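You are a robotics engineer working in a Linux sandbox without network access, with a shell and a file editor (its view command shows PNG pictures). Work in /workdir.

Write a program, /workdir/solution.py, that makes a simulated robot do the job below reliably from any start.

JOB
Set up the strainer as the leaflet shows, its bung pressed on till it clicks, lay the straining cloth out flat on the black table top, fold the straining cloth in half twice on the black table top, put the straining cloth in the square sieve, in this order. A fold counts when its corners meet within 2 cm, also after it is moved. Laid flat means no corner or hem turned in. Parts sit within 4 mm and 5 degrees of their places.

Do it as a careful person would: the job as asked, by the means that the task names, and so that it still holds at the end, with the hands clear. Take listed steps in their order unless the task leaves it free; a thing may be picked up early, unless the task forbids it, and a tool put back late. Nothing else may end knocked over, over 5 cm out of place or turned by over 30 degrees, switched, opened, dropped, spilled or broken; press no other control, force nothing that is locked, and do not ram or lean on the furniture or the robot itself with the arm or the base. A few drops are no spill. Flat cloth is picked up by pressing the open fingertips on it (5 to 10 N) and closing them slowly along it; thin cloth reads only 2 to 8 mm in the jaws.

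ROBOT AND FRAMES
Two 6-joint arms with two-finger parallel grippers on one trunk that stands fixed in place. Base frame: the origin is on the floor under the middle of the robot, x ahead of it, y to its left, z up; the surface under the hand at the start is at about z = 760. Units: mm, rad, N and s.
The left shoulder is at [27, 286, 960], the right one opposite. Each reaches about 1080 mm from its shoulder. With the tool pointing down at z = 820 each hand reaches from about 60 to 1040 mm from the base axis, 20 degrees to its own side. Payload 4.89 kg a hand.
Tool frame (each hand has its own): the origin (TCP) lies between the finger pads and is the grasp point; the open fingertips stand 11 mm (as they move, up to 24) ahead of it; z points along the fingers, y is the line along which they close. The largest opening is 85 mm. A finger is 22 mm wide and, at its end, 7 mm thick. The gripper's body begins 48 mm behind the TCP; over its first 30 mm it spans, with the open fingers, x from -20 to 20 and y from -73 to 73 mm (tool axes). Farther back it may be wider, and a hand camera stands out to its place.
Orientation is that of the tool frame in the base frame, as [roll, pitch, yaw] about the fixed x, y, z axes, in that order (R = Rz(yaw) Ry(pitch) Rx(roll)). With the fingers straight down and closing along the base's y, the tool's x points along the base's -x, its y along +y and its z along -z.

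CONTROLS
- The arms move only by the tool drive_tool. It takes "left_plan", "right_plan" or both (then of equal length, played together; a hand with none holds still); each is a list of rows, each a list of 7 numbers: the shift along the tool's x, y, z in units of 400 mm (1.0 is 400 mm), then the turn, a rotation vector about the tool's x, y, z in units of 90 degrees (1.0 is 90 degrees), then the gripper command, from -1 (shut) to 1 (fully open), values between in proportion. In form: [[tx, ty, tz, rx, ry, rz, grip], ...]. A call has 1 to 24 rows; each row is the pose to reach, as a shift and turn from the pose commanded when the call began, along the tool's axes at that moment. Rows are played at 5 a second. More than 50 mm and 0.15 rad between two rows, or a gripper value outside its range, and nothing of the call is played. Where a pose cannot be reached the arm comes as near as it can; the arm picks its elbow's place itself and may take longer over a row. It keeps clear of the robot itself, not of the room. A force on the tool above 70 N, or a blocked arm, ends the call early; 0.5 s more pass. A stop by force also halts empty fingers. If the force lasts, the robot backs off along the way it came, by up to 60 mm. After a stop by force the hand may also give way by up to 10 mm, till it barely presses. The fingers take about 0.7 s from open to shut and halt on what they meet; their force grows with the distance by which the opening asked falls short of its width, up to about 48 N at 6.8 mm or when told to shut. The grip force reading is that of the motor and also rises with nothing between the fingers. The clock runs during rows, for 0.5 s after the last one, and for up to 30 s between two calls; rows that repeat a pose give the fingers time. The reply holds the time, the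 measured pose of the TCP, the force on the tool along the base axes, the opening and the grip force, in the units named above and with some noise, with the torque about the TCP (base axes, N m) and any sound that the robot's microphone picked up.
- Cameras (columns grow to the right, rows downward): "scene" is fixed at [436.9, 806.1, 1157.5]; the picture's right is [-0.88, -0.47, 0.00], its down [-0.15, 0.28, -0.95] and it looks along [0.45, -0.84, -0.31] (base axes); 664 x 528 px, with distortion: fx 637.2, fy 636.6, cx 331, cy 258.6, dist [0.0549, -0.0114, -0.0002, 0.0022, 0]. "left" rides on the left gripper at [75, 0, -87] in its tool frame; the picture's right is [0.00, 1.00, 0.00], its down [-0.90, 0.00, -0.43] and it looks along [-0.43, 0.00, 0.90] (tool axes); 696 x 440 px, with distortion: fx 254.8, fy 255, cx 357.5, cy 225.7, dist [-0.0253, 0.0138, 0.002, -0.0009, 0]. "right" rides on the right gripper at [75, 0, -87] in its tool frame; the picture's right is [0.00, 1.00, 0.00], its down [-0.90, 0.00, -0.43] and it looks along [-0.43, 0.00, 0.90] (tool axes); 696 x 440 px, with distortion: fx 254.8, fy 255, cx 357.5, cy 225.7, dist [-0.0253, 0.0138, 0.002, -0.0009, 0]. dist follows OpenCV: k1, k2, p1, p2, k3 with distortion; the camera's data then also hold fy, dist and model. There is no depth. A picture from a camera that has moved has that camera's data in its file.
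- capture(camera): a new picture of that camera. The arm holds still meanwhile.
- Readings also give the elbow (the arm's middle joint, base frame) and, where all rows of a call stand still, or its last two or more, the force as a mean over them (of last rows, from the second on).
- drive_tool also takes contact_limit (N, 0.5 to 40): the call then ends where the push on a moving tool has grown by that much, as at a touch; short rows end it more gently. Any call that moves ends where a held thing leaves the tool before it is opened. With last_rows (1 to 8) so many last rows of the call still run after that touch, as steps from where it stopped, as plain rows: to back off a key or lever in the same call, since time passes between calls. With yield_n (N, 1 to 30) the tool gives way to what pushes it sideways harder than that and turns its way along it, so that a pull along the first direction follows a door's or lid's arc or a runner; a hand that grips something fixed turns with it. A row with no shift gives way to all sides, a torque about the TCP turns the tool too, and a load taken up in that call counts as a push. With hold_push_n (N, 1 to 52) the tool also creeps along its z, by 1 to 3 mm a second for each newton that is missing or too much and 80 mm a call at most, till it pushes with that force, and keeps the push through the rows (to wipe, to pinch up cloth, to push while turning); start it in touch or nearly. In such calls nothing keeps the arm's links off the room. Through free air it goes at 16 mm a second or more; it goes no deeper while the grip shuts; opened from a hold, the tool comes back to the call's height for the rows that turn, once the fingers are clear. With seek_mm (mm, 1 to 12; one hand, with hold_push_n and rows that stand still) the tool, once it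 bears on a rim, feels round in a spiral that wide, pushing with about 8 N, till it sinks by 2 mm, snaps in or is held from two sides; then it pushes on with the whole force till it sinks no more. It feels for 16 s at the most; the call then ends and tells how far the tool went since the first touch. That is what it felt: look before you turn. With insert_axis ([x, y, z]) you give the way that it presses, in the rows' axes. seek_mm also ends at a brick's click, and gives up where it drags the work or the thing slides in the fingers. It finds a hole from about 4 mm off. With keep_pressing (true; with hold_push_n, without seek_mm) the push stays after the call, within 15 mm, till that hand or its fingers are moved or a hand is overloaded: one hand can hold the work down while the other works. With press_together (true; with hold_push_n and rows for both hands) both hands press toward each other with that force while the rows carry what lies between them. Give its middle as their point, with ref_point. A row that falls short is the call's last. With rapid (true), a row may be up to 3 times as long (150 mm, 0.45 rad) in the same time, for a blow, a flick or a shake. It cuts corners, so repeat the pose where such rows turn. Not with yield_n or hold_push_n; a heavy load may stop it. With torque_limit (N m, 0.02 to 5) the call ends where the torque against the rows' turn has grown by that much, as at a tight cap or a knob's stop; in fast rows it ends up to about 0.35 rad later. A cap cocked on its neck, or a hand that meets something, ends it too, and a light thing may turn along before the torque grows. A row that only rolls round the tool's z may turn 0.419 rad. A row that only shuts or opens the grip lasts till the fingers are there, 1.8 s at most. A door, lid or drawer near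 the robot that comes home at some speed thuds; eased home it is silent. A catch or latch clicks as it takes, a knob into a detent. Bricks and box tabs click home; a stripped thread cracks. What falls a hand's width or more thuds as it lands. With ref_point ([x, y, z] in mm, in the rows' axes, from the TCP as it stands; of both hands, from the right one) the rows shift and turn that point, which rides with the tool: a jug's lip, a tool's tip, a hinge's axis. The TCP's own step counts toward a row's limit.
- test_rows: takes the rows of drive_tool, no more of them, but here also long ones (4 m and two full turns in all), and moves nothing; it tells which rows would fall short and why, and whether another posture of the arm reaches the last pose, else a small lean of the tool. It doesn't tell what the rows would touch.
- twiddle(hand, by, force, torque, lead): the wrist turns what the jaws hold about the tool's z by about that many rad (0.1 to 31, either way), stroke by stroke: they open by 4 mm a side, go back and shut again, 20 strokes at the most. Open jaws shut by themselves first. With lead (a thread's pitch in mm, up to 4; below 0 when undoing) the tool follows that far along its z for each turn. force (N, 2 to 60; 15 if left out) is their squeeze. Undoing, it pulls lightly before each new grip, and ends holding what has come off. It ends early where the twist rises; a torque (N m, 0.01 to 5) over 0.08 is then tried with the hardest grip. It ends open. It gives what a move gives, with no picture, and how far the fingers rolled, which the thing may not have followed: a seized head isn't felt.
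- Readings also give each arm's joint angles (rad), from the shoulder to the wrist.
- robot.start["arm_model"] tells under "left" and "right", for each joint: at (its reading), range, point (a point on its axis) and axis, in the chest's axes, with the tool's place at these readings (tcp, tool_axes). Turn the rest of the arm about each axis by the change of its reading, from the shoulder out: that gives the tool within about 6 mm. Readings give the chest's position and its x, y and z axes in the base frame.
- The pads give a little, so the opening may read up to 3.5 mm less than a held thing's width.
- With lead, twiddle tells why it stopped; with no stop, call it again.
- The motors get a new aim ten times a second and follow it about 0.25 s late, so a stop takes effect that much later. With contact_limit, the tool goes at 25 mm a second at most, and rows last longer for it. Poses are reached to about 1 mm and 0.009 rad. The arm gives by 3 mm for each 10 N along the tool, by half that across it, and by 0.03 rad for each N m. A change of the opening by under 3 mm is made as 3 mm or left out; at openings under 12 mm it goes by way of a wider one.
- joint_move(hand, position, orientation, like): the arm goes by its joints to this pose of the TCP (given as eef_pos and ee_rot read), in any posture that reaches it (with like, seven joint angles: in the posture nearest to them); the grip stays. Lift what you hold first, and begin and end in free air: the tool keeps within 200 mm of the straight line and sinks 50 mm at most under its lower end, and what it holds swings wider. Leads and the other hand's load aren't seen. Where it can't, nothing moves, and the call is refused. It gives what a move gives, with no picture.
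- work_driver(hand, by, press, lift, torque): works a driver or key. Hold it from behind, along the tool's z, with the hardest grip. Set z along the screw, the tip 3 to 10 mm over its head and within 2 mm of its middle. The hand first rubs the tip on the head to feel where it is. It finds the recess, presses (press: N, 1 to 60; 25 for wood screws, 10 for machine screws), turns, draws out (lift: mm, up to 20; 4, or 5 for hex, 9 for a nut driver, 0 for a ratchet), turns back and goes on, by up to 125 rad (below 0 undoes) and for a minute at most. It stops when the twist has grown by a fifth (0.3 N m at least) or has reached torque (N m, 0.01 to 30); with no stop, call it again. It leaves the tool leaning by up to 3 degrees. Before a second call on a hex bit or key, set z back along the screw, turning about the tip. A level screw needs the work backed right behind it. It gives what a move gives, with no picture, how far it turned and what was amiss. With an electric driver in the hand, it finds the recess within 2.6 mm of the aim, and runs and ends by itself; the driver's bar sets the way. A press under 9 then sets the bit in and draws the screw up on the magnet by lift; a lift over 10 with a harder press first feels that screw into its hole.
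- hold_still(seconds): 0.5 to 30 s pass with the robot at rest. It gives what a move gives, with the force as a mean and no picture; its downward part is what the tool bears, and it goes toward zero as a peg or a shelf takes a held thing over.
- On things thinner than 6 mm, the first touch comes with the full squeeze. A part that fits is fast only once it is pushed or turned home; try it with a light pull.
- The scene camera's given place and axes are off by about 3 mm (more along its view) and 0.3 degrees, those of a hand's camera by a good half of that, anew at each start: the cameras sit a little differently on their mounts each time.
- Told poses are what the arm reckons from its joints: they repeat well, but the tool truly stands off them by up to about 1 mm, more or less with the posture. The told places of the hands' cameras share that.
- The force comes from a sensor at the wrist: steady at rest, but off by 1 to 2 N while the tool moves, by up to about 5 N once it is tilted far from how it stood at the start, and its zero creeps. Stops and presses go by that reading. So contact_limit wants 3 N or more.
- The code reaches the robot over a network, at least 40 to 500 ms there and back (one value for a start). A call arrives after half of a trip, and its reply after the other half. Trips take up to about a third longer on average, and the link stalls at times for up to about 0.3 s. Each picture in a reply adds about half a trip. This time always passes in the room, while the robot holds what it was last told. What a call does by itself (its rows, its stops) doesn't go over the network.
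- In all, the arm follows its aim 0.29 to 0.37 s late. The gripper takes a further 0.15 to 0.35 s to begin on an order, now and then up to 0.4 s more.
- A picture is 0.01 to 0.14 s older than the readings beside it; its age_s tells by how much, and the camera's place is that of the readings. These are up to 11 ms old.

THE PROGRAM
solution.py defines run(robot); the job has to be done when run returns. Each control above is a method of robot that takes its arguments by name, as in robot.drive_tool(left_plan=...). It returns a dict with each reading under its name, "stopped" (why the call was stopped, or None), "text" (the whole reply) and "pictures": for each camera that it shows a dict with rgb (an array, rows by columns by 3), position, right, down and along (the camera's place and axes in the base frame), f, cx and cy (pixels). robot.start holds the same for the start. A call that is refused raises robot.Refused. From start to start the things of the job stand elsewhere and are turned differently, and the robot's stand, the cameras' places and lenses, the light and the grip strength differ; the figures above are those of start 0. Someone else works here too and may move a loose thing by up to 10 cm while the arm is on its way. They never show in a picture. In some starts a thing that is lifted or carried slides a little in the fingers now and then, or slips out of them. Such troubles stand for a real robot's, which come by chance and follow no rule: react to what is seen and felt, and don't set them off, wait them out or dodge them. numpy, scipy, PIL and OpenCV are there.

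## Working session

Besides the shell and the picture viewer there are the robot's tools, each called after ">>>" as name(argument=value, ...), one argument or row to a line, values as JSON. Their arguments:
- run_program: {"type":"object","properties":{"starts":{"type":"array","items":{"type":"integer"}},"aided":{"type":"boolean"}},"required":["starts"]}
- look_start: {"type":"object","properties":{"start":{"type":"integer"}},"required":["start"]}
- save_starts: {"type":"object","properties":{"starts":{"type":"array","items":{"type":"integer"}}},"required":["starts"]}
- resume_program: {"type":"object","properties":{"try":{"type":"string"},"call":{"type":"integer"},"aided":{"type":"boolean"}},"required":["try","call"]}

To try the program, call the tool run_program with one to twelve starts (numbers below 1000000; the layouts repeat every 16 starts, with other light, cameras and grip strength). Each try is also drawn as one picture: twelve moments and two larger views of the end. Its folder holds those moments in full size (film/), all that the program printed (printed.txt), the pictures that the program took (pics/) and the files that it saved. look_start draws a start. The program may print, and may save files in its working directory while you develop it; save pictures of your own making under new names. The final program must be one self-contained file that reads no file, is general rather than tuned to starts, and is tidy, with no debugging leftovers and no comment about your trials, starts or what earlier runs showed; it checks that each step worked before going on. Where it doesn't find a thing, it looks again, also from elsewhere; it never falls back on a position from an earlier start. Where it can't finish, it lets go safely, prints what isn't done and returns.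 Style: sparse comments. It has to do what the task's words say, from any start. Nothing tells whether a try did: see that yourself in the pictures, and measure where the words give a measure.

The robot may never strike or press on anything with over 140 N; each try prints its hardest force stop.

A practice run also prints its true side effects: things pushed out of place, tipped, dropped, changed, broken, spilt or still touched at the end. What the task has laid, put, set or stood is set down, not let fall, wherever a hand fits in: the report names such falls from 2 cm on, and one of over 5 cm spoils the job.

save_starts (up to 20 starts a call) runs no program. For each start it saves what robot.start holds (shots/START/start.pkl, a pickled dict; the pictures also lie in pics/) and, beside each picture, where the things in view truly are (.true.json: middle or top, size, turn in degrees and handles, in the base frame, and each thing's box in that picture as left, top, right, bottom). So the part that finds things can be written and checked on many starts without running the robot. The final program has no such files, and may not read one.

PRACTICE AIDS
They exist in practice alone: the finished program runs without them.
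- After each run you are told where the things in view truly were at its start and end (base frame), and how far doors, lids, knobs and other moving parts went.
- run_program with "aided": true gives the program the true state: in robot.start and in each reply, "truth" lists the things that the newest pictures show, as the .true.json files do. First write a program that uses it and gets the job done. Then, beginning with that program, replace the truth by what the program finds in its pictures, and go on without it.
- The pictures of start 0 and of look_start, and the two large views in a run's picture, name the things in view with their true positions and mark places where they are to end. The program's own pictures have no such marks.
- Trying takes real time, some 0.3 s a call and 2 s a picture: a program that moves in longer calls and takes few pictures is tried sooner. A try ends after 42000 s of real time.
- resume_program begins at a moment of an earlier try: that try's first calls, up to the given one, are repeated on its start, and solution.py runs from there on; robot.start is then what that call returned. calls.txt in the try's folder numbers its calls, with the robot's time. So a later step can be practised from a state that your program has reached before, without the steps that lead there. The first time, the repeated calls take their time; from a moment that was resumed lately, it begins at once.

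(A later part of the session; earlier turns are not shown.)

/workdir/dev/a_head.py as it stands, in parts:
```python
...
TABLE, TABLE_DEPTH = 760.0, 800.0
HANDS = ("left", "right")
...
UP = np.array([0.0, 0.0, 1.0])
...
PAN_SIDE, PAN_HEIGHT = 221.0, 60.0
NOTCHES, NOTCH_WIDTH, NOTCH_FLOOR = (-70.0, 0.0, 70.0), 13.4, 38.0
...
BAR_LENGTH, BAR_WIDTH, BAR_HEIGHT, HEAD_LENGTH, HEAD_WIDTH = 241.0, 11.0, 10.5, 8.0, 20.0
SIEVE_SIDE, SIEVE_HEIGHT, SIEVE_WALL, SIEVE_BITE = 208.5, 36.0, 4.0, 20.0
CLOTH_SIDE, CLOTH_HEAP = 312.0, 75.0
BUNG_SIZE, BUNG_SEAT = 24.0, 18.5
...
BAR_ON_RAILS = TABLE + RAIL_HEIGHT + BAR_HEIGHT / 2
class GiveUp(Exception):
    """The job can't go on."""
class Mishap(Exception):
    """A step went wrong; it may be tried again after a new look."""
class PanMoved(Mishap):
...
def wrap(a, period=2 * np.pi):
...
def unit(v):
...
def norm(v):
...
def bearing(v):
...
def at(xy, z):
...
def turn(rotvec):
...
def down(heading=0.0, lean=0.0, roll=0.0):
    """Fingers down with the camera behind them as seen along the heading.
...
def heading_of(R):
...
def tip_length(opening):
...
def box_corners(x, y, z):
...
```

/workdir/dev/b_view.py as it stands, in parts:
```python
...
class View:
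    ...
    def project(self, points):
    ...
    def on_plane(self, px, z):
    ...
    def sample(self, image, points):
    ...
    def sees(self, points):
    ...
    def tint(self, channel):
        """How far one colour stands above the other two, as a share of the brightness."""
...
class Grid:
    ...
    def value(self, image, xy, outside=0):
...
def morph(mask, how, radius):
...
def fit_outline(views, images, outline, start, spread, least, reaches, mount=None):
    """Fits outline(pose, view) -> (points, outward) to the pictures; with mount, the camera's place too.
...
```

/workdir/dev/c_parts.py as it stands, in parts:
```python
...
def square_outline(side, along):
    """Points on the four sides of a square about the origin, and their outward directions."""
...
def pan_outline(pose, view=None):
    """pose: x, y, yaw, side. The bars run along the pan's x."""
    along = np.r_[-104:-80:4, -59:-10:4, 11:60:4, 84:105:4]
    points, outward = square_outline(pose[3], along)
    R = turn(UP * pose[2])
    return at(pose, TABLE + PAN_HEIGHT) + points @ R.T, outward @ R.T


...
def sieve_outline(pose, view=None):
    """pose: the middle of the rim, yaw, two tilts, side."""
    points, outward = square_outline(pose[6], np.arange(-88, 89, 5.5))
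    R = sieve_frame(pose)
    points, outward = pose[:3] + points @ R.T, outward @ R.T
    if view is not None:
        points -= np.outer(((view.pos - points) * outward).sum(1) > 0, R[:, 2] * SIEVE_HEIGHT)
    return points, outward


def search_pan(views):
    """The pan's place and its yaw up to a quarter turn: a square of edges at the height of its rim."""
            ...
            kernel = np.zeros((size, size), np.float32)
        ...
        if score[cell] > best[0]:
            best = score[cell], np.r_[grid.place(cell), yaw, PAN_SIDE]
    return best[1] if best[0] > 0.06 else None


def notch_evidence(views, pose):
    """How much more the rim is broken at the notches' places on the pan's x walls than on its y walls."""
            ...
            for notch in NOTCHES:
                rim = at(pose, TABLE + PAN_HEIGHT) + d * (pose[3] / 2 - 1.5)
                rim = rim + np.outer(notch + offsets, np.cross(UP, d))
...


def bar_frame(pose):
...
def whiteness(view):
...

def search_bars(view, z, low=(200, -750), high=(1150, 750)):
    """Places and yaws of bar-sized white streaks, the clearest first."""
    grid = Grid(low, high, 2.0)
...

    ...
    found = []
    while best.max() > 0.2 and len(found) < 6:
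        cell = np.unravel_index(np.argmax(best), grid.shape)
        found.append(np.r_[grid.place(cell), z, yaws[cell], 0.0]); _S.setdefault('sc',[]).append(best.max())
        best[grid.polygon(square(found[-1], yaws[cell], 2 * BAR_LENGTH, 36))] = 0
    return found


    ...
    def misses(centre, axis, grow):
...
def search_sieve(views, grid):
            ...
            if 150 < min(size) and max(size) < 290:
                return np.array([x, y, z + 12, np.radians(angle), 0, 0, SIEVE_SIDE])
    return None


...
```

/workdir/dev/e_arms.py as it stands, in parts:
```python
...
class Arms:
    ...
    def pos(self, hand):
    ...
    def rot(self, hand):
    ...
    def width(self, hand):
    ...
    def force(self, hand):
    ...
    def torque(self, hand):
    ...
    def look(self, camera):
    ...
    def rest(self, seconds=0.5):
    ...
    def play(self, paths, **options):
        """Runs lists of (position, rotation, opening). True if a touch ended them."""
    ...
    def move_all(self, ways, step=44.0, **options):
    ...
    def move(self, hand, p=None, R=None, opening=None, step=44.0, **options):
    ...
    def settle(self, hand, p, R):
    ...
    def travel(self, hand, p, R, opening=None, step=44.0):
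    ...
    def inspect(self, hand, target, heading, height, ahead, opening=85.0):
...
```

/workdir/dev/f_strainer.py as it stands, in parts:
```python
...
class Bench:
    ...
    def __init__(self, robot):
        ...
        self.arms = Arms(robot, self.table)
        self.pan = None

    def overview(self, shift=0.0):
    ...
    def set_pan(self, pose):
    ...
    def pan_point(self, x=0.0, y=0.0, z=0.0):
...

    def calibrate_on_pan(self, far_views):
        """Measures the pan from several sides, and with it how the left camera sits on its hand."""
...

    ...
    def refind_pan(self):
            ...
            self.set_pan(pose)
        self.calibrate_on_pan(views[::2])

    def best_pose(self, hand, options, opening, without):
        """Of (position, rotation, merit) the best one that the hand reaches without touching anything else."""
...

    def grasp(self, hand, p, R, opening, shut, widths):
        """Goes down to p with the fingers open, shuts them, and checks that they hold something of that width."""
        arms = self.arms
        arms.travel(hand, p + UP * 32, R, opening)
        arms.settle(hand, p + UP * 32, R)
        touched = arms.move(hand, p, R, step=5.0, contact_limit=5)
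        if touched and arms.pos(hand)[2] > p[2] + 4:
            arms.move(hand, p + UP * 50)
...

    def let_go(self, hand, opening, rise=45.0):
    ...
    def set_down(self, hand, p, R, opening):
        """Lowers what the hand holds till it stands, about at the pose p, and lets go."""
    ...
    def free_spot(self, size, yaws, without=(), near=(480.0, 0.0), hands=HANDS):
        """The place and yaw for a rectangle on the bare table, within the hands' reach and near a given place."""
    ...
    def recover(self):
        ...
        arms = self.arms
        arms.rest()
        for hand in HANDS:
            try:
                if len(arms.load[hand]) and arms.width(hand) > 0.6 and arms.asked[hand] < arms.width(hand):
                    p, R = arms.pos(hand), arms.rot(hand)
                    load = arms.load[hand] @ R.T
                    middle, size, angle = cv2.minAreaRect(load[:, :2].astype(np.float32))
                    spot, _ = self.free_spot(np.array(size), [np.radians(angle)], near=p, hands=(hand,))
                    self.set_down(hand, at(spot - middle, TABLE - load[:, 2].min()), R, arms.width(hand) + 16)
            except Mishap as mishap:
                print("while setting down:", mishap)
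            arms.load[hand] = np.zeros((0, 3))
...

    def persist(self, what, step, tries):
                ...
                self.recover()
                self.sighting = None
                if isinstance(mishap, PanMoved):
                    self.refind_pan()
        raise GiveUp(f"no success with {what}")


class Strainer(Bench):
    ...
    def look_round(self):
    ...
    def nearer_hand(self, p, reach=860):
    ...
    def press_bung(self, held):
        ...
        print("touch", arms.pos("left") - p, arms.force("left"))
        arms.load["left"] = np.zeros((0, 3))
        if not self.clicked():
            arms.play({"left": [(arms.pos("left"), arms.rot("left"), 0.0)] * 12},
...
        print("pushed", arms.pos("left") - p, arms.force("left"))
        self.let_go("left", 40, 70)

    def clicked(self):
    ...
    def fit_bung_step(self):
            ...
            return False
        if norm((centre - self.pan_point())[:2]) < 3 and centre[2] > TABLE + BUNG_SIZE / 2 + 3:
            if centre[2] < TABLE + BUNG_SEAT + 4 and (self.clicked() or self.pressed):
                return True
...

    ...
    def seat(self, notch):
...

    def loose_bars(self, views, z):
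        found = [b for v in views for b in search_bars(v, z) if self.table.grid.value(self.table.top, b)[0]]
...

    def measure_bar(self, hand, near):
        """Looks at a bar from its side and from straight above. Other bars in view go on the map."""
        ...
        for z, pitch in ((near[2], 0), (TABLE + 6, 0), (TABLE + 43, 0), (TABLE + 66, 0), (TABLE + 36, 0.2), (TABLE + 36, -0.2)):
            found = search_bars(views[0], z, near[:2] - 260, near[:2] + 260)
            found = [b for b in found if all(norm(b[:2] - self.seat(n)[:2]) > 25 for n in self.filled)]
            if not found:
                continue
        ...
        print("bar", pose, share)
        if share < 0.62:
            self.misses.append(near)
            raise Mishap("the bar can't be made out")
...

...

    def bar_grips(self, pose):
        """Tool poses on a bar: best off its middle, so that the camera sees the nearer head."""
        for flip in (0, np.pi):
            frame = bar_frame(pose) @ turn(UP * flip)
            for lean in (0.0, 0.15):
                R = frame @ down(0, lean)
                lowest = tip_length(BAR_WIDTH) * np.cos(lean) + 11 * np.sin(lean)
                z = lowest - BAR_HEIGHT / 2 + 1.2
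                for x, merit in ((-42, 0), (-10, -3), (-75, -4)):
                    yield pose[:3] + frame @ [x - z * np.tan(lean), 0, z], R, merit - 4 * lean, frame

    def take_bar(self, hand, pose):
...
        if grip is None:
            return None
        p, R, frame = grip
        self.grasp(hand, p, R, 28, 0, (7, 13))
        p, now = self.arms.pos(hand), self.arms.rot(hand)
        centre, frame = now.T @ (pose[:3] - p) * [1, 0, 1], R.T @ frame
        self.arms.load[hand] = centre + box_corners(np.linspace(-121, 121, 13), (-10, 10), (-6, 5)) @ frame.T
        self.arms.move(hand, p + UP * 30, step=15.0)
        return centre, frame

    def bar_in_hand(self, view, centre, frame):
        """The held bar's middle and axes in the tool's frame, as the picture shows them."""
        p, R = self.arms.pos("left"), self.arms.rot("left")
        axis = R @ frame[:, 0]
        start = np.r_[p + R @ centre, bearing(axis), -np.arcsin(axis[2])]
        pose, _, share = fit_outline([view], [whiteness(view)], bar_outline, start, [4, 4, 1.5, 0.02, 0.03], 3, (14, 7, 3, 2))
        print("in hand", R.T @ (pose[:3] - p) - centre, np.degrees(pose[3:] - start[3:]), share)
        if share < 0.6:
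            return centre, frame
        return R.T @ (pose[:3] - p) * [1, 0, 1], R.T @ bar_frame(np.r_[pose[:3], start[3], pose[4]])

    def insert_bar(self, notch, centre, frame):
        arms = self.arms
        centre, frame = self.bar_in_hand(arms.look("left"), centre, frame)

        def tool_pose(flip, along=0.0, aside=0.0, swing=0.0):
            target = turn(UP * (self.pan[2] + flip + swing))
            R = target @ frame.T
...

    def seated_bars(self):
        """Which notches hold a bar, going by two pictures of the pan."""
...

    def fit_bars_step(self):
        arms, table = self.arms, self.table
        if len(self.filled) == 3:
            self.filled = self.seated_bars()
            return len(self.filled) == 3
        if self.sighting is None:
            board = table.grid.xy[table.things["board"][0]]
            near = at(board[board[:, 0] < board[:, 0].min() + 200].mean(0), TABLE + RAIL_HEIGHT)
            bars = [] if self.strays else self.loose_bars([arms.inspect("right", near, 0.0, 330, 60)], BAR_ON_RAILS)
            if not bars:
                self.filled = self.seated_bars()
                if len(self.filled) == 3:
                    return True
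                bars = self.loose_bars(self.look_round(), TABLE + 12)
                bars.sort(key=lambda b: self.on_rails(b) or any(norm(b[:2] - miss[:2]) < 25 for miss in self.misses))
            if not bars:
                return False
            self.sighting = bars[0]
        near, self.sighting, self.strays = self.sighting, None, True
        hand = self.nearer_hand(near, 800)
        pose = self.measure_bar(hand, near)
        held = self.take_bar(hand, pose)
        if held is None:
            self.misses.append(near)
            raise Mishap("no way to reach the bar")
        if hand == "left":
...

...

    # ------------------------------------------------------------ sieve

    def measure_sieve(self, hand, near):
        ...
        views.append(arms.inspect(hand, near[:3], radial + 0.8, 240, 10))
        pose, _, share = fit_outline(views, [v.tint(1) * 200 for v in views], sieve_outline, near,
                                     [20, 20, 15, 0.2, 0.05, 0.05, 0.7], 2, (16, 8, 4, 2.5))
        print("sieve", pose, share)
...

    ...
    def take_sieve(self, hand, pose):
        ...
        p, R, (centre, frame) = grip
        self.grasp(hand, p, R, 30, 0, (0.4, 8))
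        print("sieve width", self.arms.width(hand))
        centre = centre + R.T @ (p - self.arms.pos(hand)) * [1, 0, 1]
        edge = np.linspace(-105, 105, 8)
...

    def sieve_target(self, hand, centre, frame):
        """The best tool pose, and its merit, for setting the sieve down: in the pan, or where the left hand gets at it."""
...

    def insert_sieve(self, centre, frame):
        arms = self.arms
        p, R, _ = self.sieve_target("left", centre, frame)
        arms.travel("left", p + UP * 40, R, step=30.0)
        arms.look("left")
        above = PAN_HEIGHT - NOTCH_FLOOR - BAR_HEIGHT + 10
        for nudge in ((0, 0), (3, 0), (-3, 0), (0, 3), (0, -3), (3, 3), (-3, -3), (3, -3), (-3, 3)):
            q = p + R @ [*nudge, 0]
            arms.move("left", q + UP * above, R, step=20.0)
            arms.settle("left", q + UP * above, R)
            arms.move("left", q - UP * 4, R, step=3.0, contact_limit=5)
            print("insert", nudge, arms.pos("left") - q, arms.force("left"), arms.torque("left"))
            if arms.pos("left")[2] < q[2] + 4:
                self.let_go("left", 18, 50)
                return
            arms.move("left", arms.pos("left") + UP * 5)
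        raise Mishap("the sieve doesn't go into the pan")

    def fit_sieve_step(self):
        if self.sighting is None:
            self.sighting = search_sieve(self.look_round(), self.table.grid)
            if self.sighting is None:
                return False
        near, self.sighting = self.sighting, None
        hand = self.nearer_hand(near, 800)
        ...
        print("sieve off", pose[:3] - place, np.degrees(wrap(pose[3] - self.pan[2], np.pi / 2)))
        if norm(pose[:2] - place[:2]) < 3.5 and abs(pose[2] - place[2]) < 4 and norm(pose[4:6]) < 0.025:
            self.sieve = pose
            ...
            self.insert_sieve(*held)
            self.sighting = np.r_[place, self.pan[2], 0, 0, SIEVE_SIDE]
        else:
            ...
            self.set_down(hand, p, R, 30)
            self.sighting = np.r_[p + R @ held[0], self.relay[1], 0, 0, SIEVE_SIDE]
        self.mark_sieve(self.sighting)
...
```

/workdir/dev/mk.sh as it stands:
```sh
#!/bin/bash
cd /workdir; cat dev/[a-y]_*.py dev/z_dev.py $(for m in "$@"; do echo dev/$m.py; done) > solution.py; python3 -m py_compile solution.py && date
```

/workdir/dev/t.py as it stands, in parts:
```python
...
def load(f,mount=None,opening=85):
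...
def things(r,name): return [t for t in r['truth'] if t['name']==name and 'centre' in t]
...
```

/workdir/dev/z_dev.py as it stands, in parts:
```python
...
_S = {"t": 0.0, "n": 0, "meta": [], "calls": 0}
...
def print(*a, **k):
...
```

```bash
cd /workdir/dev; python3 - <<'E'
s=open('c_parts.py').read()
s=s.replace('''    """pose: x, y, yaw, side. The bars run along the pan's x."""''','''    """pose: x, y, yaw. The bars run along the pan's x."""''').replace("square_outline(pose[3], along)","square_outline(PAN_SIDE, along)")
s=s.replace('yaw, two tilts, side."""','yaw, two tilts."""').replace("square_outline(pose[6], np.arange","square_outline(SIEVE_SIDE, np.arange")
s=s.replace("np.r_[grid.place(cell), yaw, PAN_SIDE]","np.r_[grid.place(cell), yaw]").replace("d * (pose[3] / 2 - 1.5)","d * (PAN_SIDE / 2 - 1.5)")
s=s.replace("np.radians(angle), 0, 0, SIEVE_SIDE])","np.radians(angle), 0, 0])")
s=s.replace('''def search_bars(view, z,''','''def greenness(view):
    return view.colour @ np.float32([-0.5, 1, -0.5])


def bar_clarity(view, pose):
    """How white a streak is, and how far it stands out from what lies beside it and beyond its ends."""
    level, frame = np.log(whiteness(view) + 20), bar_frame(pose)

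    def lightest(xs, ys):
        points = pose[:3] + box_corners(xs, ys, (0,)) @ frame.T
        return np.where(view.sees(points), view.sample(level, points), 0).reshape(len(xs), -1).max(1)

    xs = np.arange(-110, 111, 10.0)
    shaft, beside = lightest(xs, (-3, 0, 3)), lightest(xs, (-17, 17))
    if (shaft > 0).sum() < 10:
        return 0.0
    own = np.median(shaft[shaft > 0])
    stands_out = min(np.percentile((shaft - beside)[shaft > 0], 25), own - lightest((-142, 142), (-3, 0, 3)).max())
    return stands_out + min(own - np.percentile(level[view.clear > 0], 99), 0)


def search_bars(view, z,''')
s=s.replace('''    while best.max() > 0.2 and len(found) < 6:''','''    while best.max() > 0.2 and len(found) < 8:''').replace("; _S.setdefault('sc',[]).append(best.max())","")
s=s.replace('''2 * BAR_LENGTH, 36))] = 0
    return found''','''2 * BAR_LENGTH, 36))] = 0
    return [bar for bar in found if bar_clarity(view, bar) > 0.05]''').replace("white streaks, the clearest first.","white streaks.")
open('c_parts.py','w').write(s)

s=open('a_head.py').read()
s=s.replace("= 208.5, 36.0","= 208.0, 36.0")
open('a_head.py','w').write(s)

s=open('f_strainer.py').read()
a=s.index('    def calibrate_on_pan'); b=s.index('    def best_pose')
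s=s[:a]+'''    def calibrate_on_pan(self):
        """Measures the pan from several sides, and with it how the left camera sits on its hand."""
        arms = self.arms
        for _ in range(3):
            rim = self.pan_point(z=PAN_HEIGHT)
            radial = bearing(rim - arms.base["left"])
            views = [arms.inspect("left", rim, radial + h, height, ahead)
                     for h, height, ahead in ((0.1, 300, 50), (1.6, 250, 30), (-1.3, 260, 30), (-1.3, 170, 40))]
            pose, mount, share = fit_outline(views, [v.grey for v in views], pan_outline, self.pan, [20, 20, 0.2], 2,
                                             (9, 4, 2.5, 2), arms.mount["left"])
            notches = notch_evidence(views, pose)
            print("pan", pose, mount, share, notches)
            if share > 0.8 and abs(notches) > 1.5:
                pose[2] = wrap(pose[2] + (notches < 0) * np.pi / 2, np.pi)
                arms.mount["left"] = mount
                return self.set_pan(pose)
            self.search_for_pan()
        raise GiveUp("the pan can't be made out")

    def search_for_pan(self):
        pose = search_pan(self.overview(np.random.uniform(-40, 40)))
        if pose is not None:
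            self.set_pan(pose)

    def recheck_pan(self, view):
        """Follows small shifts of the pan; a large one is a mishap."""
        for reaches in ((4, 2.5, 2), (14, 7, 3, 2)):
            pose, _, share = fit_outline([view], [view.grey], pan_outline, self.pan, [3, 3, 0.03], 2, reaches)
            if share > 0.7:
                break
        print("recheck", pose - self.pan, share)
        if share < 0.55:
            raise PanMoved("the pan isn't where it was")
        self.set_pan(pose)

'''+s[b:]
s=s.replace("                    self.refind_pan()\n","                    self.search_for_pan()\n                    self.calibrate_on_pan()\n")
s=s.replace("self.calibrate_on_pan(views[::2])\n        print(\"pan\", self.pan, self.arms.mount)\n","self.calibrate_on_pan()\n")
s=s.replace('''    def grasp(self, hand, p, R, opening, shut, widths):
        """Goes down to p with the fingers open, shuts them, and checks that they hold something of that width."""
        arms = self.arms
        arms.travel(hand, p + UP * 32, R, opening)
        arms.settle(hand, p + UP * 32, R)
        touched = arms.move(hand, p, R, step=5.0, contact_limit=5)
''','''    def grasp(self, hand, p, R, opening, shut, widths, still_there=None):
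        """Goes down to p with the fingers open, shuts them, and checks that they hold something of that width."""
        arms = self.arms
        arms.travel(hand, p + UP * 32, R, opening)
        if still_there and not still_there(arms.look(hand)):
            raise Mishap("it has been moved")
        touched = arms.move(hand, p, R, step=5.0, contact_limit=6)
''')
s=s.replace('''self.free_spot(np.array(size), [np.radians(angle)]''','''self.free_spot(np.array(size) + 50, [np.radians(angle)]''')
s=s.replace('''        arms.rest()
        for hand in HANDS:
            try:
                if len(arms.load''','''        arms.rest()
        for hand in HANDS:
            try:
                if len(arms.load[hand]):
                    self.lead = arms.pos(hand) + arms.rot(hand) @ arms.load[hand].mean(0)
                if len(arms.load''')
s=s.replace('''TABLE - load[:, 2].min()), R, arms.width(hand) + 16)
''','''TABLE - load[:, 2].min()), R, arms.width(hand) + 16)
                    self.lead = spot
''')
s=s.replace("        self.pan = None\n","        self.pan = self.sighting = self.lead = None\n").replace("        self.sighting = None\n        self.filled, self.misses, self.strays = set(), [], False\n","        self.filled, self.misses = set(), []\n")

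# bung
s=s.replace('''        arms.load["left"] = np.zeros((0, 3))
        if not self.clicked():
            arms.play({"left": [(arms.pos("left"), arms.rot("left"), 0.0)] * 12},
                      hold_push_n=50, seek_mm=4, insert_axis=(R.T @ -UP).tolist())
''','''        arms.load["left"] = np.zeros((0, 3))
        if not self.clicked():
            seek = {"seek_mm": 4} if arms.pos("left")[2] > p[2] - 3 else {}
            arms.play({"left": [(arms.pos("left"), arms.rot("left"), 0.0)] * 8},
                      hold_push_n=45, insert_axis=(R.T @ -UP).tolist(), **seek)
''')
s=s.replace('''        if norm((centre - self.pan_point())[:2]) < 3 and centre[2] > TABLE + BUNG_SIZE / 2 + 3:
''','''        if norm((centre - self.pan_point())[:2]) < 100:
            self.recheck_pan(view)
        if norm((centre - self.pan_point())[:2]) < 5:
''')

# bars
a=s.index('    def loose_bars'); b=s.index('    def measure_bar')
s=s[:a]+'''    def loose_bars(self, view, z, near=None):
        """The bars in a picture that aren't in their notches."""
        table = self.table
        window = () if near is None else (near[:2] - 280, near[:2] + 280)
        return [b for b in search_bars(view, z, *window)
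                if table.grid.value(table.top & (table.leaflet == 0), b)[0]
                and all(norm(view.on_plane(view.project(b[:3]), self.seat(n)[2]) - self.seat(n)) > 25 for n in self.filled)]

    def find_bar(self):
        """A loose bar: where one was last lost, else on the rails, else anywhere."""
        arms, table = self.arms, self.table
        board = table.grid.xy[table.things["board"][0]]
        places = [(board[board[:, 0] < board[:, 0].min() + 200].mean(0), "right", BAR_ON_RAILS)]
        if self.lead is not None:
            places.insert(0, (self.lead, self.nearer_hand(at(self.lead, TABLE)), TABLE + 12))
        self.lead = None
        for place, hand, z in places:
            view = arms.inspect(hand, at(place, z), bearing(at(place, z) - arms.base[hand]) * (z < BAR_ON_RAILS), 340, 70)
            bars = [b for b in self.loose_bars(view, z, place) if not self.missed(b) and bar_clarity(view, b) > 0.25]
            if bars:
                return min(bars, key=lambda b: b[0] if z == BAR_ON_RAILS else norm(b[:2] - place[:2]))
        self.filled = self.seated_bars()
        if len(self.filled) == 3:
            return None
        bars = [(bar_clarity(v, b) - self.missed(b), b) for v in self.look_round()
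                for z in (TABLE + 12, TABLE + 50) for b in self.loose_bars(v, z)]
        return max(bars, key=lambda b: b[0])[1] if bars else None

    def missed(self, bar):
        return sum(norm(bar[:2] - miss[:2]) < 25 for miss in self.misses)

'''+s[b:]
s=s.replace('''            found = search_bars(views[0], z, near[:2] - 260, near[:2] + 260)
            found = [b for b in found if all(norm(b[:2] - self.seat(n)[:2]) > 25 for n in self.filled)]
''','''            found = self.loose_bars(views[0], z, near)
''')
s=s.replace('''        if share < 0.62:
            self.misses.append(near)''','''        if share < 0.65 or bar_clarity(views[0], pose) < 0.05:
            self.misses.append(near)''')
a=s.index('    def bar_grips'); b=s.index('    def seated_bars')
s=s[:a]+'''    def bar_grips(self, pose):
        """Tool poses on a bar: best a little off its middle, so that the camera sees the nearer head."""
        for flip in (0, np.pi):
            frame = bar_frame(pose) @ turn(UP * flip)
            for lean, roll in ((0, 0), (0.15, 0), (0, 0.35), (0, -0.35)):
                R = frame @ down(0, lean, roll)
                z = tip_length(BAR_WIDTH) * np.cos(lean) + 11 * np.sin(lean) - BAR_HEIGHT / 2 + 1.2 + 14 * abs(roll)
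                for x in (30, 55, 85):
                    p = pose[:3] + frame @ [-x - z * np.tan(lean), -z * np.tan(roll), z]
                    yield p, R, -0.06 * x - 4 * lean - 15 * abs(roll), down(0, lean).T, x < 60 and roll == 0

    def take_bar(self, hand, pose):
        """The held bar's middle and axes in the tool's frame, and whether that grip will do for the notches."""
        grip = self.best_pose(hand, self.bar_grips(pose), 28, ("board", "pan"))
        if grip is None:
            raise Mishap("no way to reach the bar")
        p, R, frame, neat = grip
        self.grasp(hand, p, R, 28, 0, (7, 13), lambda view: self.bar_fit(view, pose)[1] > 0.5)
        centre = self.arms.rot(hand).T @ (pose[:3] - self.arms.pos(hand)) * [1, 0, 1]
        self.arms.load[hand] = centre + box_corners(np.linspace(-121, 121, 13), (-10, 10), (-6, 5)) @ frame.T
        self.arms.move(hand, self.arms.pos(hand) + UP * 30, step=15.0)
        return centre, frame, neat

    def bar_fit(self, view, pose):
        """Fits a bar that lies under the camera, starting from where its near head shows."""
        axis = bar_frame(pose)[:, 0] * np.sign(bar_frame(pose)[:, 0] @ view.tool[:, 0])
        xs = BAR_LENGTH / 2 + np.arange(-26, 26.0)
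        line = pose[:3] + np.outer(xs, axis) + UP * BAR_HEIGHT / 2
        level = np.log(view.sample(whiteness(view), line) + 20)
        fall = (level[:-3] - level[3:]) * view.sees(line)[3:]
        if fall.max() < 0.15:
            return pose, 0.0
        start = np.r_[pose[:3] + axis * (xs[np.argmax(fall)] + 1.5 - BAR_LENGTH / 2), pose[3:]]
        pose, _, share = fit_outline([view], [whiteness(view)], bar_outline, start, [4, 4, 3, 0.02, 0.05], 3, (12, 6, 3, 2))
        return pose, share

    def bar_in_hand(self, view, centre, frame):
        """The held bar's middle and axes in the tool's frame, as the picture shows them."""
        p, R = self.arms.pos("left"), self.arms.rot("left")
        axis = R @ frame[:, 0]
        start = np.r_[p + R @ centre, bearing(axis), -np.arcsin(axis[2])]
        pose, share = self.bar_fit(view, start)
        print("in hand", R.T @ (pose[:3] - p) - centre, np.degrees(pose[3:] - start[3:]), share)
        if share < 0.55:
            raise Mishap("the bar has slid in the fingers")
        return R.T @ (pose[:3] - p), R.T @ bar_frame(pose)

    def insert_bar(self, notch, centre, frame):
        """Slides the bar sideways on the rim under a light push till it sinks into its notches."""
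        arms = self.arms

        def tool_pose(flip):
            target = turn(UP * (self.pan[2] + flip))
            R = target @ frame.T
            return self.seat(notch) - R @ centre, R, target

        def ease(flip):
            p, R, _ = tool_pose(flip)
            slack = min(arms.slack("left", p, R), arms.slack("left", p + UP * 130, R))
            return min(slack, 40) - 4 * abs(wrap(heading_of(R) - heading_of(arms.rot("left"))))

        flip, rim = max((0, np.pi), key=ease), PAN_HEIGHT - NOTCH_FLOOR
        p, R, _ = tool_pose(flip)
        arms.travel("left", p + UP * 110, R, step=36.0)
        for along, sweep in ((0, 0), (0, 2.2), (0, -3), (1.5, 3), (-1.5, -3), (0, 4)):
            view = arms.look("left")
            self.recheck_pan(view)
            centre, frame = self.bar_in_hand(view, centre, frame)
            p, R, axes = tool_pose(flip)
            if sweep:
                arms.move("left", p + axes @ [along, -sweep, rim + 3], R, step=10.0)
                arms.settle("left", p + axes @ [along, -sweep, rim + 3], R)
                aside = np.r_[-sweep + np.array([0, 0.1, 0]), np.linspace(-sweep, sweep, 20)]
                arms.play({"left": [(p + axes @ [along, y, rim + 3], R, 0.0) for y in aside]},
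                          hold_push_n=3, insert_axis=(R.T @ -UP).tolist())
                print("insert", along, sweep, axes.T @ (arms.pos("left") - p), arms.force("left"), arms.torque("left"))
                if arms.pos("left")[2] < p[2] + 3.5:
                    return self.let_go("left", 22, 50)
            arms.move("left", p + UP * (rim + 14), R, step=25.0)
        raise Mishap("the bar doesn't go into its notches")

'''+s[b:]
a=s.index('    def fit_bars_step'); b=s.index('    # ------------------------------------------------------------ sieve')
s=s[:a]+'''    def fit_bars_step(self):
        arms = self.arms
        if len(self.filled) == 3:
            self.filled = self.seated_bars()
            return len(self.filled) == 3
        near, self.sighting = self.find_bar() if self.sighting is None else self.sighting, None
        if near is None:
            return False
        hand = self.nearer_hand(near, 800)
        self.lead = near
        centre, frame, neat = self.take_bar(hand, self.measure_bar(hand, near))
        if hand == "left" and neat:
            notch = min(set(range(3)) - self.filled)
            self.insert_bar(notch, centre, frame)
            self.filled.add(notch)
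            self.lead = None
            return False
        side = np.sign(wrap(bearing(arms.rot(hand) @ frame[:, 0])))
        spot, yaw = self.free_spot(np.array([BAR_LENGTH, 70]), side * np.radians([90, 70, 110, 45, 20]))
        R, spot = turn(UP * yaw) @ frame.T, at(spot, TABLE + BAR_HEIGHT / 2)
        self.set_down(hand, spot - R @ centre, R, 28)
        self.sighting = np.r_[spot, yaw, 0]
        return False

'''+s[b:]

# sieve
s=s.replace('''[v.tint(1) * 200 for v in views], sieve_outline, near,
                                     [20, 20, 15, 0.2, 0.05, 0.05, 0.7], 2, (16, 8, 4, 2.5))''','''[greenness(v) for v in views], sieve_outline, near,
                                     [20, 20, 15, 0.2, 0.1, 0.1], 2, (16, 8, 4, 2.5))''')
s=s.replace('''        self.grasp(hand, p, R, 30, 0, (0.4, 8))
        print("sieve width", self.arms.width(hand))
''','''
        def still_there(view):
            now, _, share = fit_outline([view], [greenness(view)], sieve_outline, pose, [3, 3, 3, 0.02, 0.02, 0.02], 2, (9, 4, 2.5))
            print("still", now - pose, share)
            return share > 0.7

        self.grasp(hand, p, R, 30, 0, (0.4, 8), still_there)
''')
a=s.index('    def insert_sieve'); b=s.index('    def fit_sieve_step')
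s=s[:a]+'''    def insert_sieve(self, centre, frame):
        """Lowers the sieve where it goes deepest: it may have sagged in the fingers."""
        arms = self.arms
        p, R, _ = self.sieve_target("left", centre, frame)
        above = PAN_HEIGHT - NOTCH_FLOOR - BAR_HEIGHT + 22
        arms.travel("left", p + UP * above, R, step=30.0)

        def lower(nudge):
            q = p + R @ [*nudge, 0]
            arms.move_all({"left": [(at(arms.pos("left"), p[2] + above),), (q + UP * above, R)]}, 20.0)
            arms.move("left", q - UP * 4, R, step=3.0, contact_limit=5)
            print("insert", nudge, arms.pos("left") - q, arms.force("left"), arms.torque("left"))
            return arms.pos("left")[2] - p[2]

        stops = {}
        for nudge in ((0, 0), (4, 0), (-4, 0), (0, 4), (0, -4)):
            stops[nudge] = lower(nudge)
            if stops[nudge] < 4:
                break
        else:
            lower(min(stops, key=lambda nudge: stops[nudge] + 0.5 * norm(nudge)))
        self.let_go("left", 18, 50)

'''+s[b:]
s=s.replace("self.pan[2], 0, 0, SIEVE_SIDE]","self.pan[2], 0, 0]").replace("self.relay[1], 0, 0, SIEVE_SIDE]","self.relay[1], 0, 0]")
s=s.replace("norm(pose[:2] - place[:2]) < 3.5 and abs(pose[2] - place[2]) < 4 and norm(pose[4:6]) < 0.025:","norm(pose[:2] - place[:2]) < 3.0 and abs(pose[2] - place[2]) < 3.5 and norm(pose[4:6]) < 0.025:")
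open('f_strainer.py','w').write(s)
E
./mk.sh m1; grep -n "strays\|refind\|on_rails" f_strainer.py
```

```text
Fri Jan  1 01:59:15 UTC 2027
```

```bash
cd /workdir/dev; python3 - <<'E'
s=open('f_strainer.py').read()
s=s.replace('''        above = PAN_HEIGHT - NOTCH_FLOOR - BAR_HEIGHT + 22
        arms.travel("left", p + UP * above, R, step=30.0)
''','''        arms.travel("left", p + UP * 90 + unit(at(R @ centre, 0)) * 36, R, step=30.0)
        view = arms.look("left")
        view.clear[morph(view.tint(1) > 0.09, cv2.MORPH_DILATE, 6)] = 0
        self.recheck_pan(view)
        p, R, _ = self.sieve_target("left", centre, frame)
        above = PAN_HEIGHT - NOTCH_FLOOR - BAR_HEIGHT + 22
''')
s=s.replace('''[(at(arms.pos("left"), p[2] + above),), (q + UP * above, R)]''','''[(at(arms.pos("left"), max(arms.pos("left")[2], p[2] + above)),), (q + UP * above, R)]''')
open('f_strainer.py','w').write(s)
E
./mk.sh m1
```

```text
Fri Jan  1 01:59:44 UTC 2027
```

>>> run_program(
  starts=[0,2,5,8,14,15],
  aided=true,
)

```text
start 0: the program ran to its end; ended at 1630 s after 946 calls; force stops 0; side effects: none; picture: runs/032_start0/film.png
truly, at the start (base frame, mm): straining pan middle [820.0, 320.0, 790.0], turned 2.0 degrees; support bar middle [642.0, -408.0, 781.0], turned -94.0 degrees; support bar middle [688.0, -412.0, 781.0], turned -94.0 degrees; support bar middle [734.0, -415.0, 781.0], turned -94.0 degrees; square sieve middle [981.0, -441.0, 786.0], turned -36.0 degrees; drain bung middle [611.0, 17.0, 772.0], turned -37.0 degrees; straining cloth middle [704.0, -49.0, 781.0], its own corners [[677.0, -96.0, 761.0], [776.0, -86.0, 761.0], [753.0, -32.0, 826.0], [560.0, -20.0, 761.0]], 21% lying open; black table top top [775.0,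 0.0, 760.0], turned 0.0 degrees; square sieve top [981.0, -441.0, 772.0], turned -36.0 degrees; sieve board middle [809.0, -421.0, 768.0], turned -94.0 degrees
truly, at the end (base frame, mm): straining pan middle [815.0, 354.0, 790.0], turned -4.0 degrees; support bar middle [791.0, 220.0, 765.0], turned 179.0 degrees; support bar middle [778.0, 175.0, 765.0], turned 176.0 degrees; support bar middle [734.0, -415.0, 781.0], turned -94.0 degrees; square sieve middle [981.0, -441.0, 786.0], turned -36.0 degrees; drain bung middle [815.0, 354.0, 778.0], turned 39.0 degrees; straining cloth middle [703.0, -49.0, 780.0], its own corners [[677.0, -97.0, 761.0], [776.0, -85.0, 761.0], [750.0, -33.0, 825.0], [559.0, -22.0, 761.0]], 21% lying open; black table top top [775.0, 0.0, 760.0], turned 0.0 degrees; strainer leaflet middle [1070.0, 33.0, 893.0], turned -91.0 degrees; aluminium guide bar middle [800.0, 530.0, 769.0], turned -2.0 degrees
<run_path>.GiveUp: no success with the bars

start 2: the program ran to its end; ended at 1757 s after 1013 calls; force stops 0; side effects: none; picture: runs/032_start2/film.png
truly, at the start (base frame, mm): straining pan middle [644.0, 215.0, 790.0], turned -148.0 degrees; support bar middle [463.0, -385.0, 781.0], turned -103.0 degrees; support bar middle [507.0, -395.0, 781.0], turned -103.0 degrees; support bar middle [552.0, -406.0, 781.0], turned -103.0 degrees; square sieve middle [790.0, -474.0, 786.0], turned -160.0 degrees; drain bung middle [479.0, -12.0, 772.0], turned 13.0 degrees; straining cloth middle [682.0, -127.0, 779.0], its own corners [[639.0, -157.0, 761.0], [704.0, -183.0, 761.0], [796.0, -110.0, 761.0], [562.0, -32.0, 761.0]], 35% lying open; black table top top [675.0, -50.0, 760.0], turned 0.0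 degrees; square sieve top [790.0, -474.0, 772.0], turned -160.0 degrees; sieve board middle [626.0, -423.0, 768.0], turned -103.0 degrees; aluminium guide bar middle [700.0, 480.0, 769.0], turned -2.0 degrees
truly, at the end (base frame, mm): straining pan middle [623.0, 243.0, 790.0], turned -155.0 degrees; support bar middle [437.0, -196.0, 770.0], turned -155.0 degrees; support bar middle [507.0, -395.0, 781.0], turned -103.0 degrees; support bar middle [552.0, -406.0, 781.0], turned -103.0 degrees; square sieve middle [790.0, -474.0, 786.0], turned -160.0 degrees; drain bung middle [623.0, 243.0, 778.0], turned 82.0 degrees; straining cloth middle [682.0, -127.0, 779.0], its own corners [[639.0, -157.0, 761.0], [704.0, -183.0, 761.0], [796.0, -110.0, 761.0], [562.0, -32.0, 761.0]], 35% lying open; black table top top [675.0, -50.0, 760.0], turned 0.0 degrees; square sieve top [790.0, -474.0, 772.0], turned -160.0 degrees; sieve board middle [626.0, -423.0, 768.0], turned -103.0 degrees
<run_path>.GiveUp: no success with the bars

start 5: the program ran to its end; ended at 1631 s after 1065 calls; force stops 0; side effects: none; picture: runs/032_start5/film.png
truly, at the start (base frame, mm): straining pan middle [739.0, 355.0, 790.0], turned -43.0 degrees; support bar middle [519.0, -435.0, 781.0], turned -74.0 degrees; support bar middle [563.0, -423.0, 781.0], turned -74.0 degrees; support bar middle [608.0, -410.0, 781.0], turned -74.0 degrees; square sieve middle [842.0, -354.0, 786.0], turned -122.0 degrees; drain bung middle [936.0, 157.0, 772.0], turned -37.0 degrees; straining cloth middle [765.0, -47.0, 778.0], its own corners [[754.0, -77.0, 761.0], [856.0, -104.0, 765.0], [773.0, 38.0, 761.0], [611.0, -46.0, 761.0]], 34% lying open; black table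 top top [775.0, 50.0, 760.0], turned 0.0 degrees; square sieve top [842.0, -354.0, 772.0], turned -122.0 degrees; sieve board middle [681.0, -390.0, 768.0], turned -74.0 degrees; aluminium guide bar middle [800.0, 580.0, 769.0], turned -2.0 degrees
truly, at the end (base frame, mm): straining pan middle [720.0, 329.0, 790.0], turned -52.0 degrees; support bar middle [584.0, 208.0, 765.0], turned -52.0 degrees; support bar middle [563.0, -423.0, 781.0], turned -74.0 degrees; support bar middle [608.0, -410.0, 781.0], turned -74.0 degrees; square sieve middle [842.0, -354.0, 786.0], turned -122.0 degrees; drain bung middle [720.0, 329.0, 778.0], turned -59.0 degrees; straining cloth middle [765.0, -47.0, 778.0], its own corners [[754.0, -77.0, 761.0], [856.0, -104.0, 765.0], [773.0, 38.0, 761.0], [611.0, -46.0, 761.0]], 34% lying open; black table top top [775.0, 50.0, 760.0], turned 0.0 degrees; sieve board middle [681.0, -390.0, 768.0], turned -74.0 degrees
<run_path>.GiveUp: no success with the bars

start 8: the program ran to its end; ended at 1594 s after 941 calls; force stops 0; side effects: none; picture: runs/032_start8/film.png
truly, at the start (base frame, mm): straining pan middle [561.0, 418.0, 790.0], turned 4.0 degrees; support bar middle [382.0, -289.0, 781.0], turned -72.0 degrees; support bar middle [426.0, -275.0, 781.0], turned -72.0 degrees; support bar middle [470.0, -261.0, 781.0], turned -72.0 degrees; square sieve middle [809.0, -303.0, 784.0], turned 104.0 degrees; drain bung middle [433.0, 184.0, 772.0], turned 74.0 degrees; straining cloth middle [642.0, 58.0, 776.0], its own corners [[602.0, 45.0, 761.0], [681.0, -63.0, 770.0], [753.0, 56.0, 761.0], [528.0, 172.0, 761.0]], 37% lying open; black table top top [625.0, 100.0, 760.0], turned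 0.0 degrees; square sieve top [808.0, -303.0, 770.0], turned 104.0 degrees; sieve board middle [542.0, -237.0, 768.0], turned -72.0 degrees; aluminium guide bar middle [650.0, 630.0, 769.0], turned -2.0 degrees; strainer leaflet middle [927.0, 86.0, 893.0], turned -89.0 degrees
truly, at the end (base frame, mm): straining pan middle [556.0, 440.0, 790.0], turned 0.0 degrees; support bar middle [535.0, 347.0, 801.0], turned -2.0 degrees; support bar middle [418.0, 259.0, 765.0], turned 0.0 degrees; support bar middle [470.0, -261.0, 781.0], turned -72.0 degrees; square sieve middle [809.0, -303.0, 784.0], turned 104.0 degrees; drain bung middle [556.0, 440.0, 778.0], turned 40.0 degrees; straining cloth middle [642.0, 58.0, 776.0], its own corners [[602.0, 45.0, 761.0], [681.0, -63.0, 770.0], [753.0, 56.0, 761.0], [528.0, 172.0, 761.0]], 37% lying open; black table top top [625.0, 100.0, 760.0], turned 0.0 degrees; square sieve top [808.0, -303.0, 770.0], turned 104.0 degrees; sieve board middle [542.0, -237.0, 768.0], turned -72.0 degrees
<run_path>.GiveUp: no success with the bars

start 14: the program ran to its end; ended at 1683 s after 1076 calls; force stops 0; side effects: none; picture: runs/032_start14/film.png
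truly, at the start (base frame, mm): straining pan middle [761.0, 275.0, 790.0], turned -25.0 degrees; support bar middle [647.0, -467.0, 781.0], turned -83.0 degrees; support bar middle [692.0, -462.0, 781.0], turned -83.0 degrees; support bar middle [738.0, -457.0, 781.0], turned -83.0 degrees; square sieve middle [923.0, -453.0, 786.0], turned -20.0 degrees; drain bung middle [536.0, 3.0, 772.0], turned 159.0 degrees; straining cloth middle [807.0, -68.0, 777.0], its own corners [[798.0, -100.0, 761.0], [885.0, -118.0, 761.0], [905.0, -25.0, 761.0], [662.0, -38.0, 761.0]], 32% lying open; black table top top [775.0, -50.0, 760.0], turned 0.0 degrees; square sieve top [923.0, -453.0, 772.0], turned -20.0 degrees; sieve board middle [813.0, -448.0, 768.0], turned -83.0 degrees; aluminium guide bar middle [800.0, 480.0, 769.0], turned -2.0 degrees
truly, at the end (base frame, mm): straining pan middle [778.0, 319.0, 790.0], turned -28.0 degrees; support bar middle [668.0, 167.0, 765.0], turned 152.0 degrees; support bar middle [692.0, -462.0, 781.0], turned -83.0 degrees; support bar middle [738.0, -457.0, 781.0], turned -83.0 degrees; square sieve middle [923.0, -453.0, 786.0], turned -20.0 degrees; drain bung middle [778.0, 319.0, 779.0], turned 92.0 degrees; straining cloth middle [807.0, -68.0, 777.0], its own corners [[798.0, -100.0, 761.0], [885.0, -118.0, 761.0], [905.0, -25.0, 761.0], [662.0, -38.0, 761.0]], 32% lying open; black table top top [775.0, -50.0, 760.0], turned 0.0 degrees; square sieve top [923.0, -453.0, 772.0], turned -20.0 degrees; aluminium guide bar middle [800.0, 480.0, 769.0], turned -2.0 degrees
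<run_path>.GiveUp: no success with the bars

start 15: the program ran to its end; ended at 1659 s after 884 calls; force stops 0; side effects: none; picture: runs/032_start15/film.png
truly, at the start (base frame, mm): straining pan middle [678.0, 359.0, 790.0], turned 85.0 degrees; support bar middle [358.0, -166.0, 781.0], turned -95.0 degrees; support bar middle [404.0, -170.0, 781.0], turned -95.0 degrees; support bar middle [450.0, -175.0, 781.0], turned -95.0 degrees; square sieve middle [673.0, -222.0, 786.0], turned -9.0 degrees; drain bung middle [418.0, 138.0, 772.0], turned 112.0 degrees; straining cloth middle [678.0, 65.0, 781.0], its own corners [[641.0, 51.0, 761.0], [699.0, -25.0, 760.0], [730.0, 62.0, 802.0], [581.0, 173.0, 761.0]], 21% lying open; black table top top [625.0, 100.0, 760.0], turned 0.0 degrees; square sieve top [673.0, -222.0, 772.0], turned -9.0 degrees; sieve board middle [525.0, -182.0, 768.0], turned -95.0 degrees; aluminium guide bar middle [650.0, 630.0, 769.0], turned -2.0 degrees; strainer leaflet middle [920.0, 94.0, 893.0], turned -92.0 degrees
truly, at the end (base frame, mm): straining pan middle [665.0, 451.0, 790.0], turned 80.0 degrees; support bar middle [480.0, 315.0, 765.0], turned -96.0 degrees; support bar middle [457.0, 317.0, 771.0], turned -102.0 degrees; support bar middle [589.0, 391.0, 797.0], turned -110.0 degrees; square sieve middle [673.0, -222.0, 786.0], turned -9.0 degrees; drain bung middle [665.0, 451.0, 778.0], turned 70.0 degrees; straining cloth middle [678.0, 65.0, 781.0], its own corners [[641.0, 51.0, 761.0], [699.0, -25.0, 760.0], [730.0, 62.0, 802.0], [581.0, 173.0, 761.0]], 21% lying open; black table top top [625.0, 100.0, 760.0], turned 0.0 degrees; square sieve top [673.0, -222.0, 772.0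], turned -9.0 degrees; strainer leaflet middle [920.0, 94.0, 893.0], turned -92.0 degrees; aluminium guide bar middle [650.0, 630.0, 769.0], turned -2.0 degrees
<run_path>.GiveUp: no success with the bars
```

```bash
cd /workdir/runs; for s in 2 15; do echo "== $s"; cut -c1-170 032_start$s/log.txt | grep -v "seated?" | head -36; done
```

```text
== 2
[15 28s p8] pan [643.77 214.26   0.55] [-0.56  0.05 -4.59  0.   -0.   -0.  ] 1.0 6.734922647476196
[20 36s p10] bung [479.12 -12.77 772.  ] [0. 0. 1.] [-164.65 -227.03   12.  ]
[26 49s p11] recheck [-0.42 -0.47 -0.  ] 0.970873786407767
[31 57s p11] touch [ 1.03  0.48 -5.7 ] [ 0.6 -0.4 -1. ]
[32 61s p11]    >> heard: snap
[32 61s p11] pushed [  0.93   0.68 -13.3 ] [-8.9  3.1 45.4]
[38 69s p13] bung [643.45 214.09 778.38] [0. 0. 1.] [ 0.1   0.3  18.38]
[38 69s p13] recheck [0.12 0.69 0.  ] 0.9512195121951219
[38 69s p13] done: the bung
[44 77s p16] bar [ 462.59 -385.37  782.84    1.34   -0.  ] 1.0
[46 82s p17] calibrated [ 463.59 -386.03  781.26    1.34   -0.  ] [-0.62  0.8   1.87 -2.18 -0.98  1.48] 1.0
[61 113s p20] bar [480.36   1.59 766.12   1.57  -0.  ] 1.0
[68 127s p22] recheck [ 0.13 -0.48  0.  ] 0.9690721649484536
[68 127s p22] in hand [ 0.11 -0.71  0.35] [0.16 0.49] 1.0
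[70 129s p23] recheck [-0.07 -0.12 -0.  ] 1.0
[70 129s p23] in hand [-0.33  0.02  0.48] [-0.08  0.33] 1.0
[72 136s p23] insert 0 2.2 [-0.21  1.25 15.87] [ 3.  -4.2  1.2] [0.08 0.17 0.11]
[74 137s p24] recheck [-0.1   0.52 -0.  ] 1.0
[74 137s p24] in hand [ 0.12 -0.3   0.21] [-0.02  0.18] 1.0
[79 148s p24] insert 0 -3 [ 0.12 -1.53 16.46] [-2.8  3.   1.5] [ 0.06  0.1  -0.05]
[81 149s p25] recheck [-0.25 -0.23  0.  ] 1.0
[81 149s p25] in hand [ 0.95  0.   -0.01] [-0.16  0.37] 1.0
[86 159s p25] insert 1.5 3 [ 1.84  3.1  23.25] [ 1.7 -1.   3.4] [0.05 0.38 0.02]
[88 160s p26] recheck [ 0.11 -0.08 -0.  ] 1.0
[88 160s p26] in hand [-0.65 -0.04  0.45] [ 0.14 -0.22] 1.0
[93 171s p26] insert -1.5 -3 [-1.4  -1.8  15.79] [-2.2  4.6  1. ] [0.22 0.08 0.19]
[95 172s p27] recheck [ 0.15 -0.15 -0.  ] 1.0
[95 172s p27] in hand [ 0.12  0.36 -0.02] [0.02 0.26] 1.0
[97 179s p27] insert 0 4 [-0.29  1.98 18.35] [ 3.1 -5.4  1.5] [-0.06  0.    0.05]
[98 180s p27] the bars: the bar doesn't go into its notches
[111 202s p30] bar [438.49  -7.93 765.9    0.55  -0.  ] 1.0
[118 216s p32] recheck [-0.35  0.86 -0.  ] 1.0
[118 216s p32] in hand [ 0.15 -1.09  0.13] [0.08 0.06] 1.0
[120 218s p33] recheck [-0.41  0.14 -0.  ] 1.0
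[120 218s p33] in hand [0.68 0.17 0.38] [0.01 0.1 ] 1.0
[125 229s p33] insert 0 2.2 [ 0.2   0.97 16.53] [ 2.7 -6.1  1.9] [0.03 0.05 0.12]
== 15
[15 28s p8] pan [678.41 358.11   1.49] [-0.68  0.58  0.64 -0.   -0.    0.  ] 1.0 4.902686953544617
[20 37s p10] bung [418.43 137.19 772.  ] [0. 0. 1.] [-259.97 -220.92   12.  ]
[25 49s p10]    >> heard: thud | stopped in row 10 (left hand): the held thing left the tool; the commanded pose is now the measured one
[25 49s p10] the bung: stopped in row 10 (left hand): the held thing left the tool; the commanded pose is now the measured one
[38 66s p16] bung [529.33 231.25 772.  ] [0. 0. 1.] [-149.07 -126.86   12.  ]
[44 78s p17] recheck [-0.43 -1.45 -0.02] 0.2523364485981308
[44 78s p17] the bung: the pan isn't where it was
[66 118s p25] pan [686.62 448.17   1.47] [-0.74  0.46  0.35 -0.   -0.    0.  ] 0.9979716024340771 5.891601204872131
[76 132s p31] bung [492.94 375.38 772.  ] [0. 0. 1.] [-193.68  -72.79   12.  ]
[82 145s p32] recheck [ 0.34 -0.2  -0.  ] 1.0
[87 154s p32] touch [-0.52  0.51 -5.9 ] [-0.2  0.8 -2. ]
[88 158s p32]    >> heard: snap
[88 158s p32] pushed [ -0.72   0.61 -13.2 ] [-18.4  -0.1  43.9]
[94 167s p34] bung [687.57 447.91 777.91] [0. 0. 1.] [ 0.61 -0.06 17.91]
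[94 167s p34] recheck [-0.42  0.29 -0.  ] 1.0
[94 167s p34] done: the bung
[103 184s p38] bar [ 358.4  -166.63  781.84    1.48   -0.  ] 1.0
[110 201s p40] recheck [ 0.2  -0.02  0.  ] 0.9894736842105263
[110 201s p40] in hand [-0.01 -0.15  0.6 ] [0.23 1.44] 1.0
[112 203s p41] recheck [0.35 0.14 0.  ] 1.0
[112 203s p41] in hand [0.03 0.13 1.33] [-0.01  0.64] 1.0
[117 214s p41] insert 0 2.2 [-0.1   1.24 10.51] [ 4.2 -0.7  1.1] [-0.12 -0.15  0.12]
[119 215s p42] recheck [-0.39  0.31 -0.  ] 1.0
[119 215s p42] in hand [ 0.17 -0.47  0.64] [0.01 0.13] 1.0
[124 225s p42] insert 0 -3 [ 0.13 -2.07 17.24] [-3.3  0.4  1. ] [-0.17 -0.04 -0.21]
[126 226s p43] recheck [0.1  0.02 0.  ] 1.0
[126 226s p43] in hand [-0.08  0.45  0.97] [-0.08  0.72] 1.0
[129 235s p43] insert 1.5 3 [ 1.36  2.48 24.26] [ 1.2 -0.6  2.8] [-0.37  0.01  0.09]
[131 236s p44] recheck [-0.21 -0.13  0.  ] 1.0
[131 236s p44] in hand [ 0.03 -0.08  0.85] [0.1  0.09] 1.0
[136 246s p44] insert -1.5 -3 [-1.61 -2.47 13.55] [-4.   1.8  0.8] [-0.18  0.08 -0.29]
[138 248s p45] recheck [ 0.17 -0.25  0.  ] 1.0
[138 248s p45] in hand [ 0.34 -0.02  0.73] [-0.05  0.75] 1.0
[143 258s p45] insert 0 4 [-0.31  1.98 15.81] [4.8 0.  1.5] [-0.25 -0.21  0.42]
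[144 259s p45] the bars: the bar doesn't go into its notches
[157 282s p48] bar [494.75 315.64 766.38   1.45  -0.  ] 1.0
```

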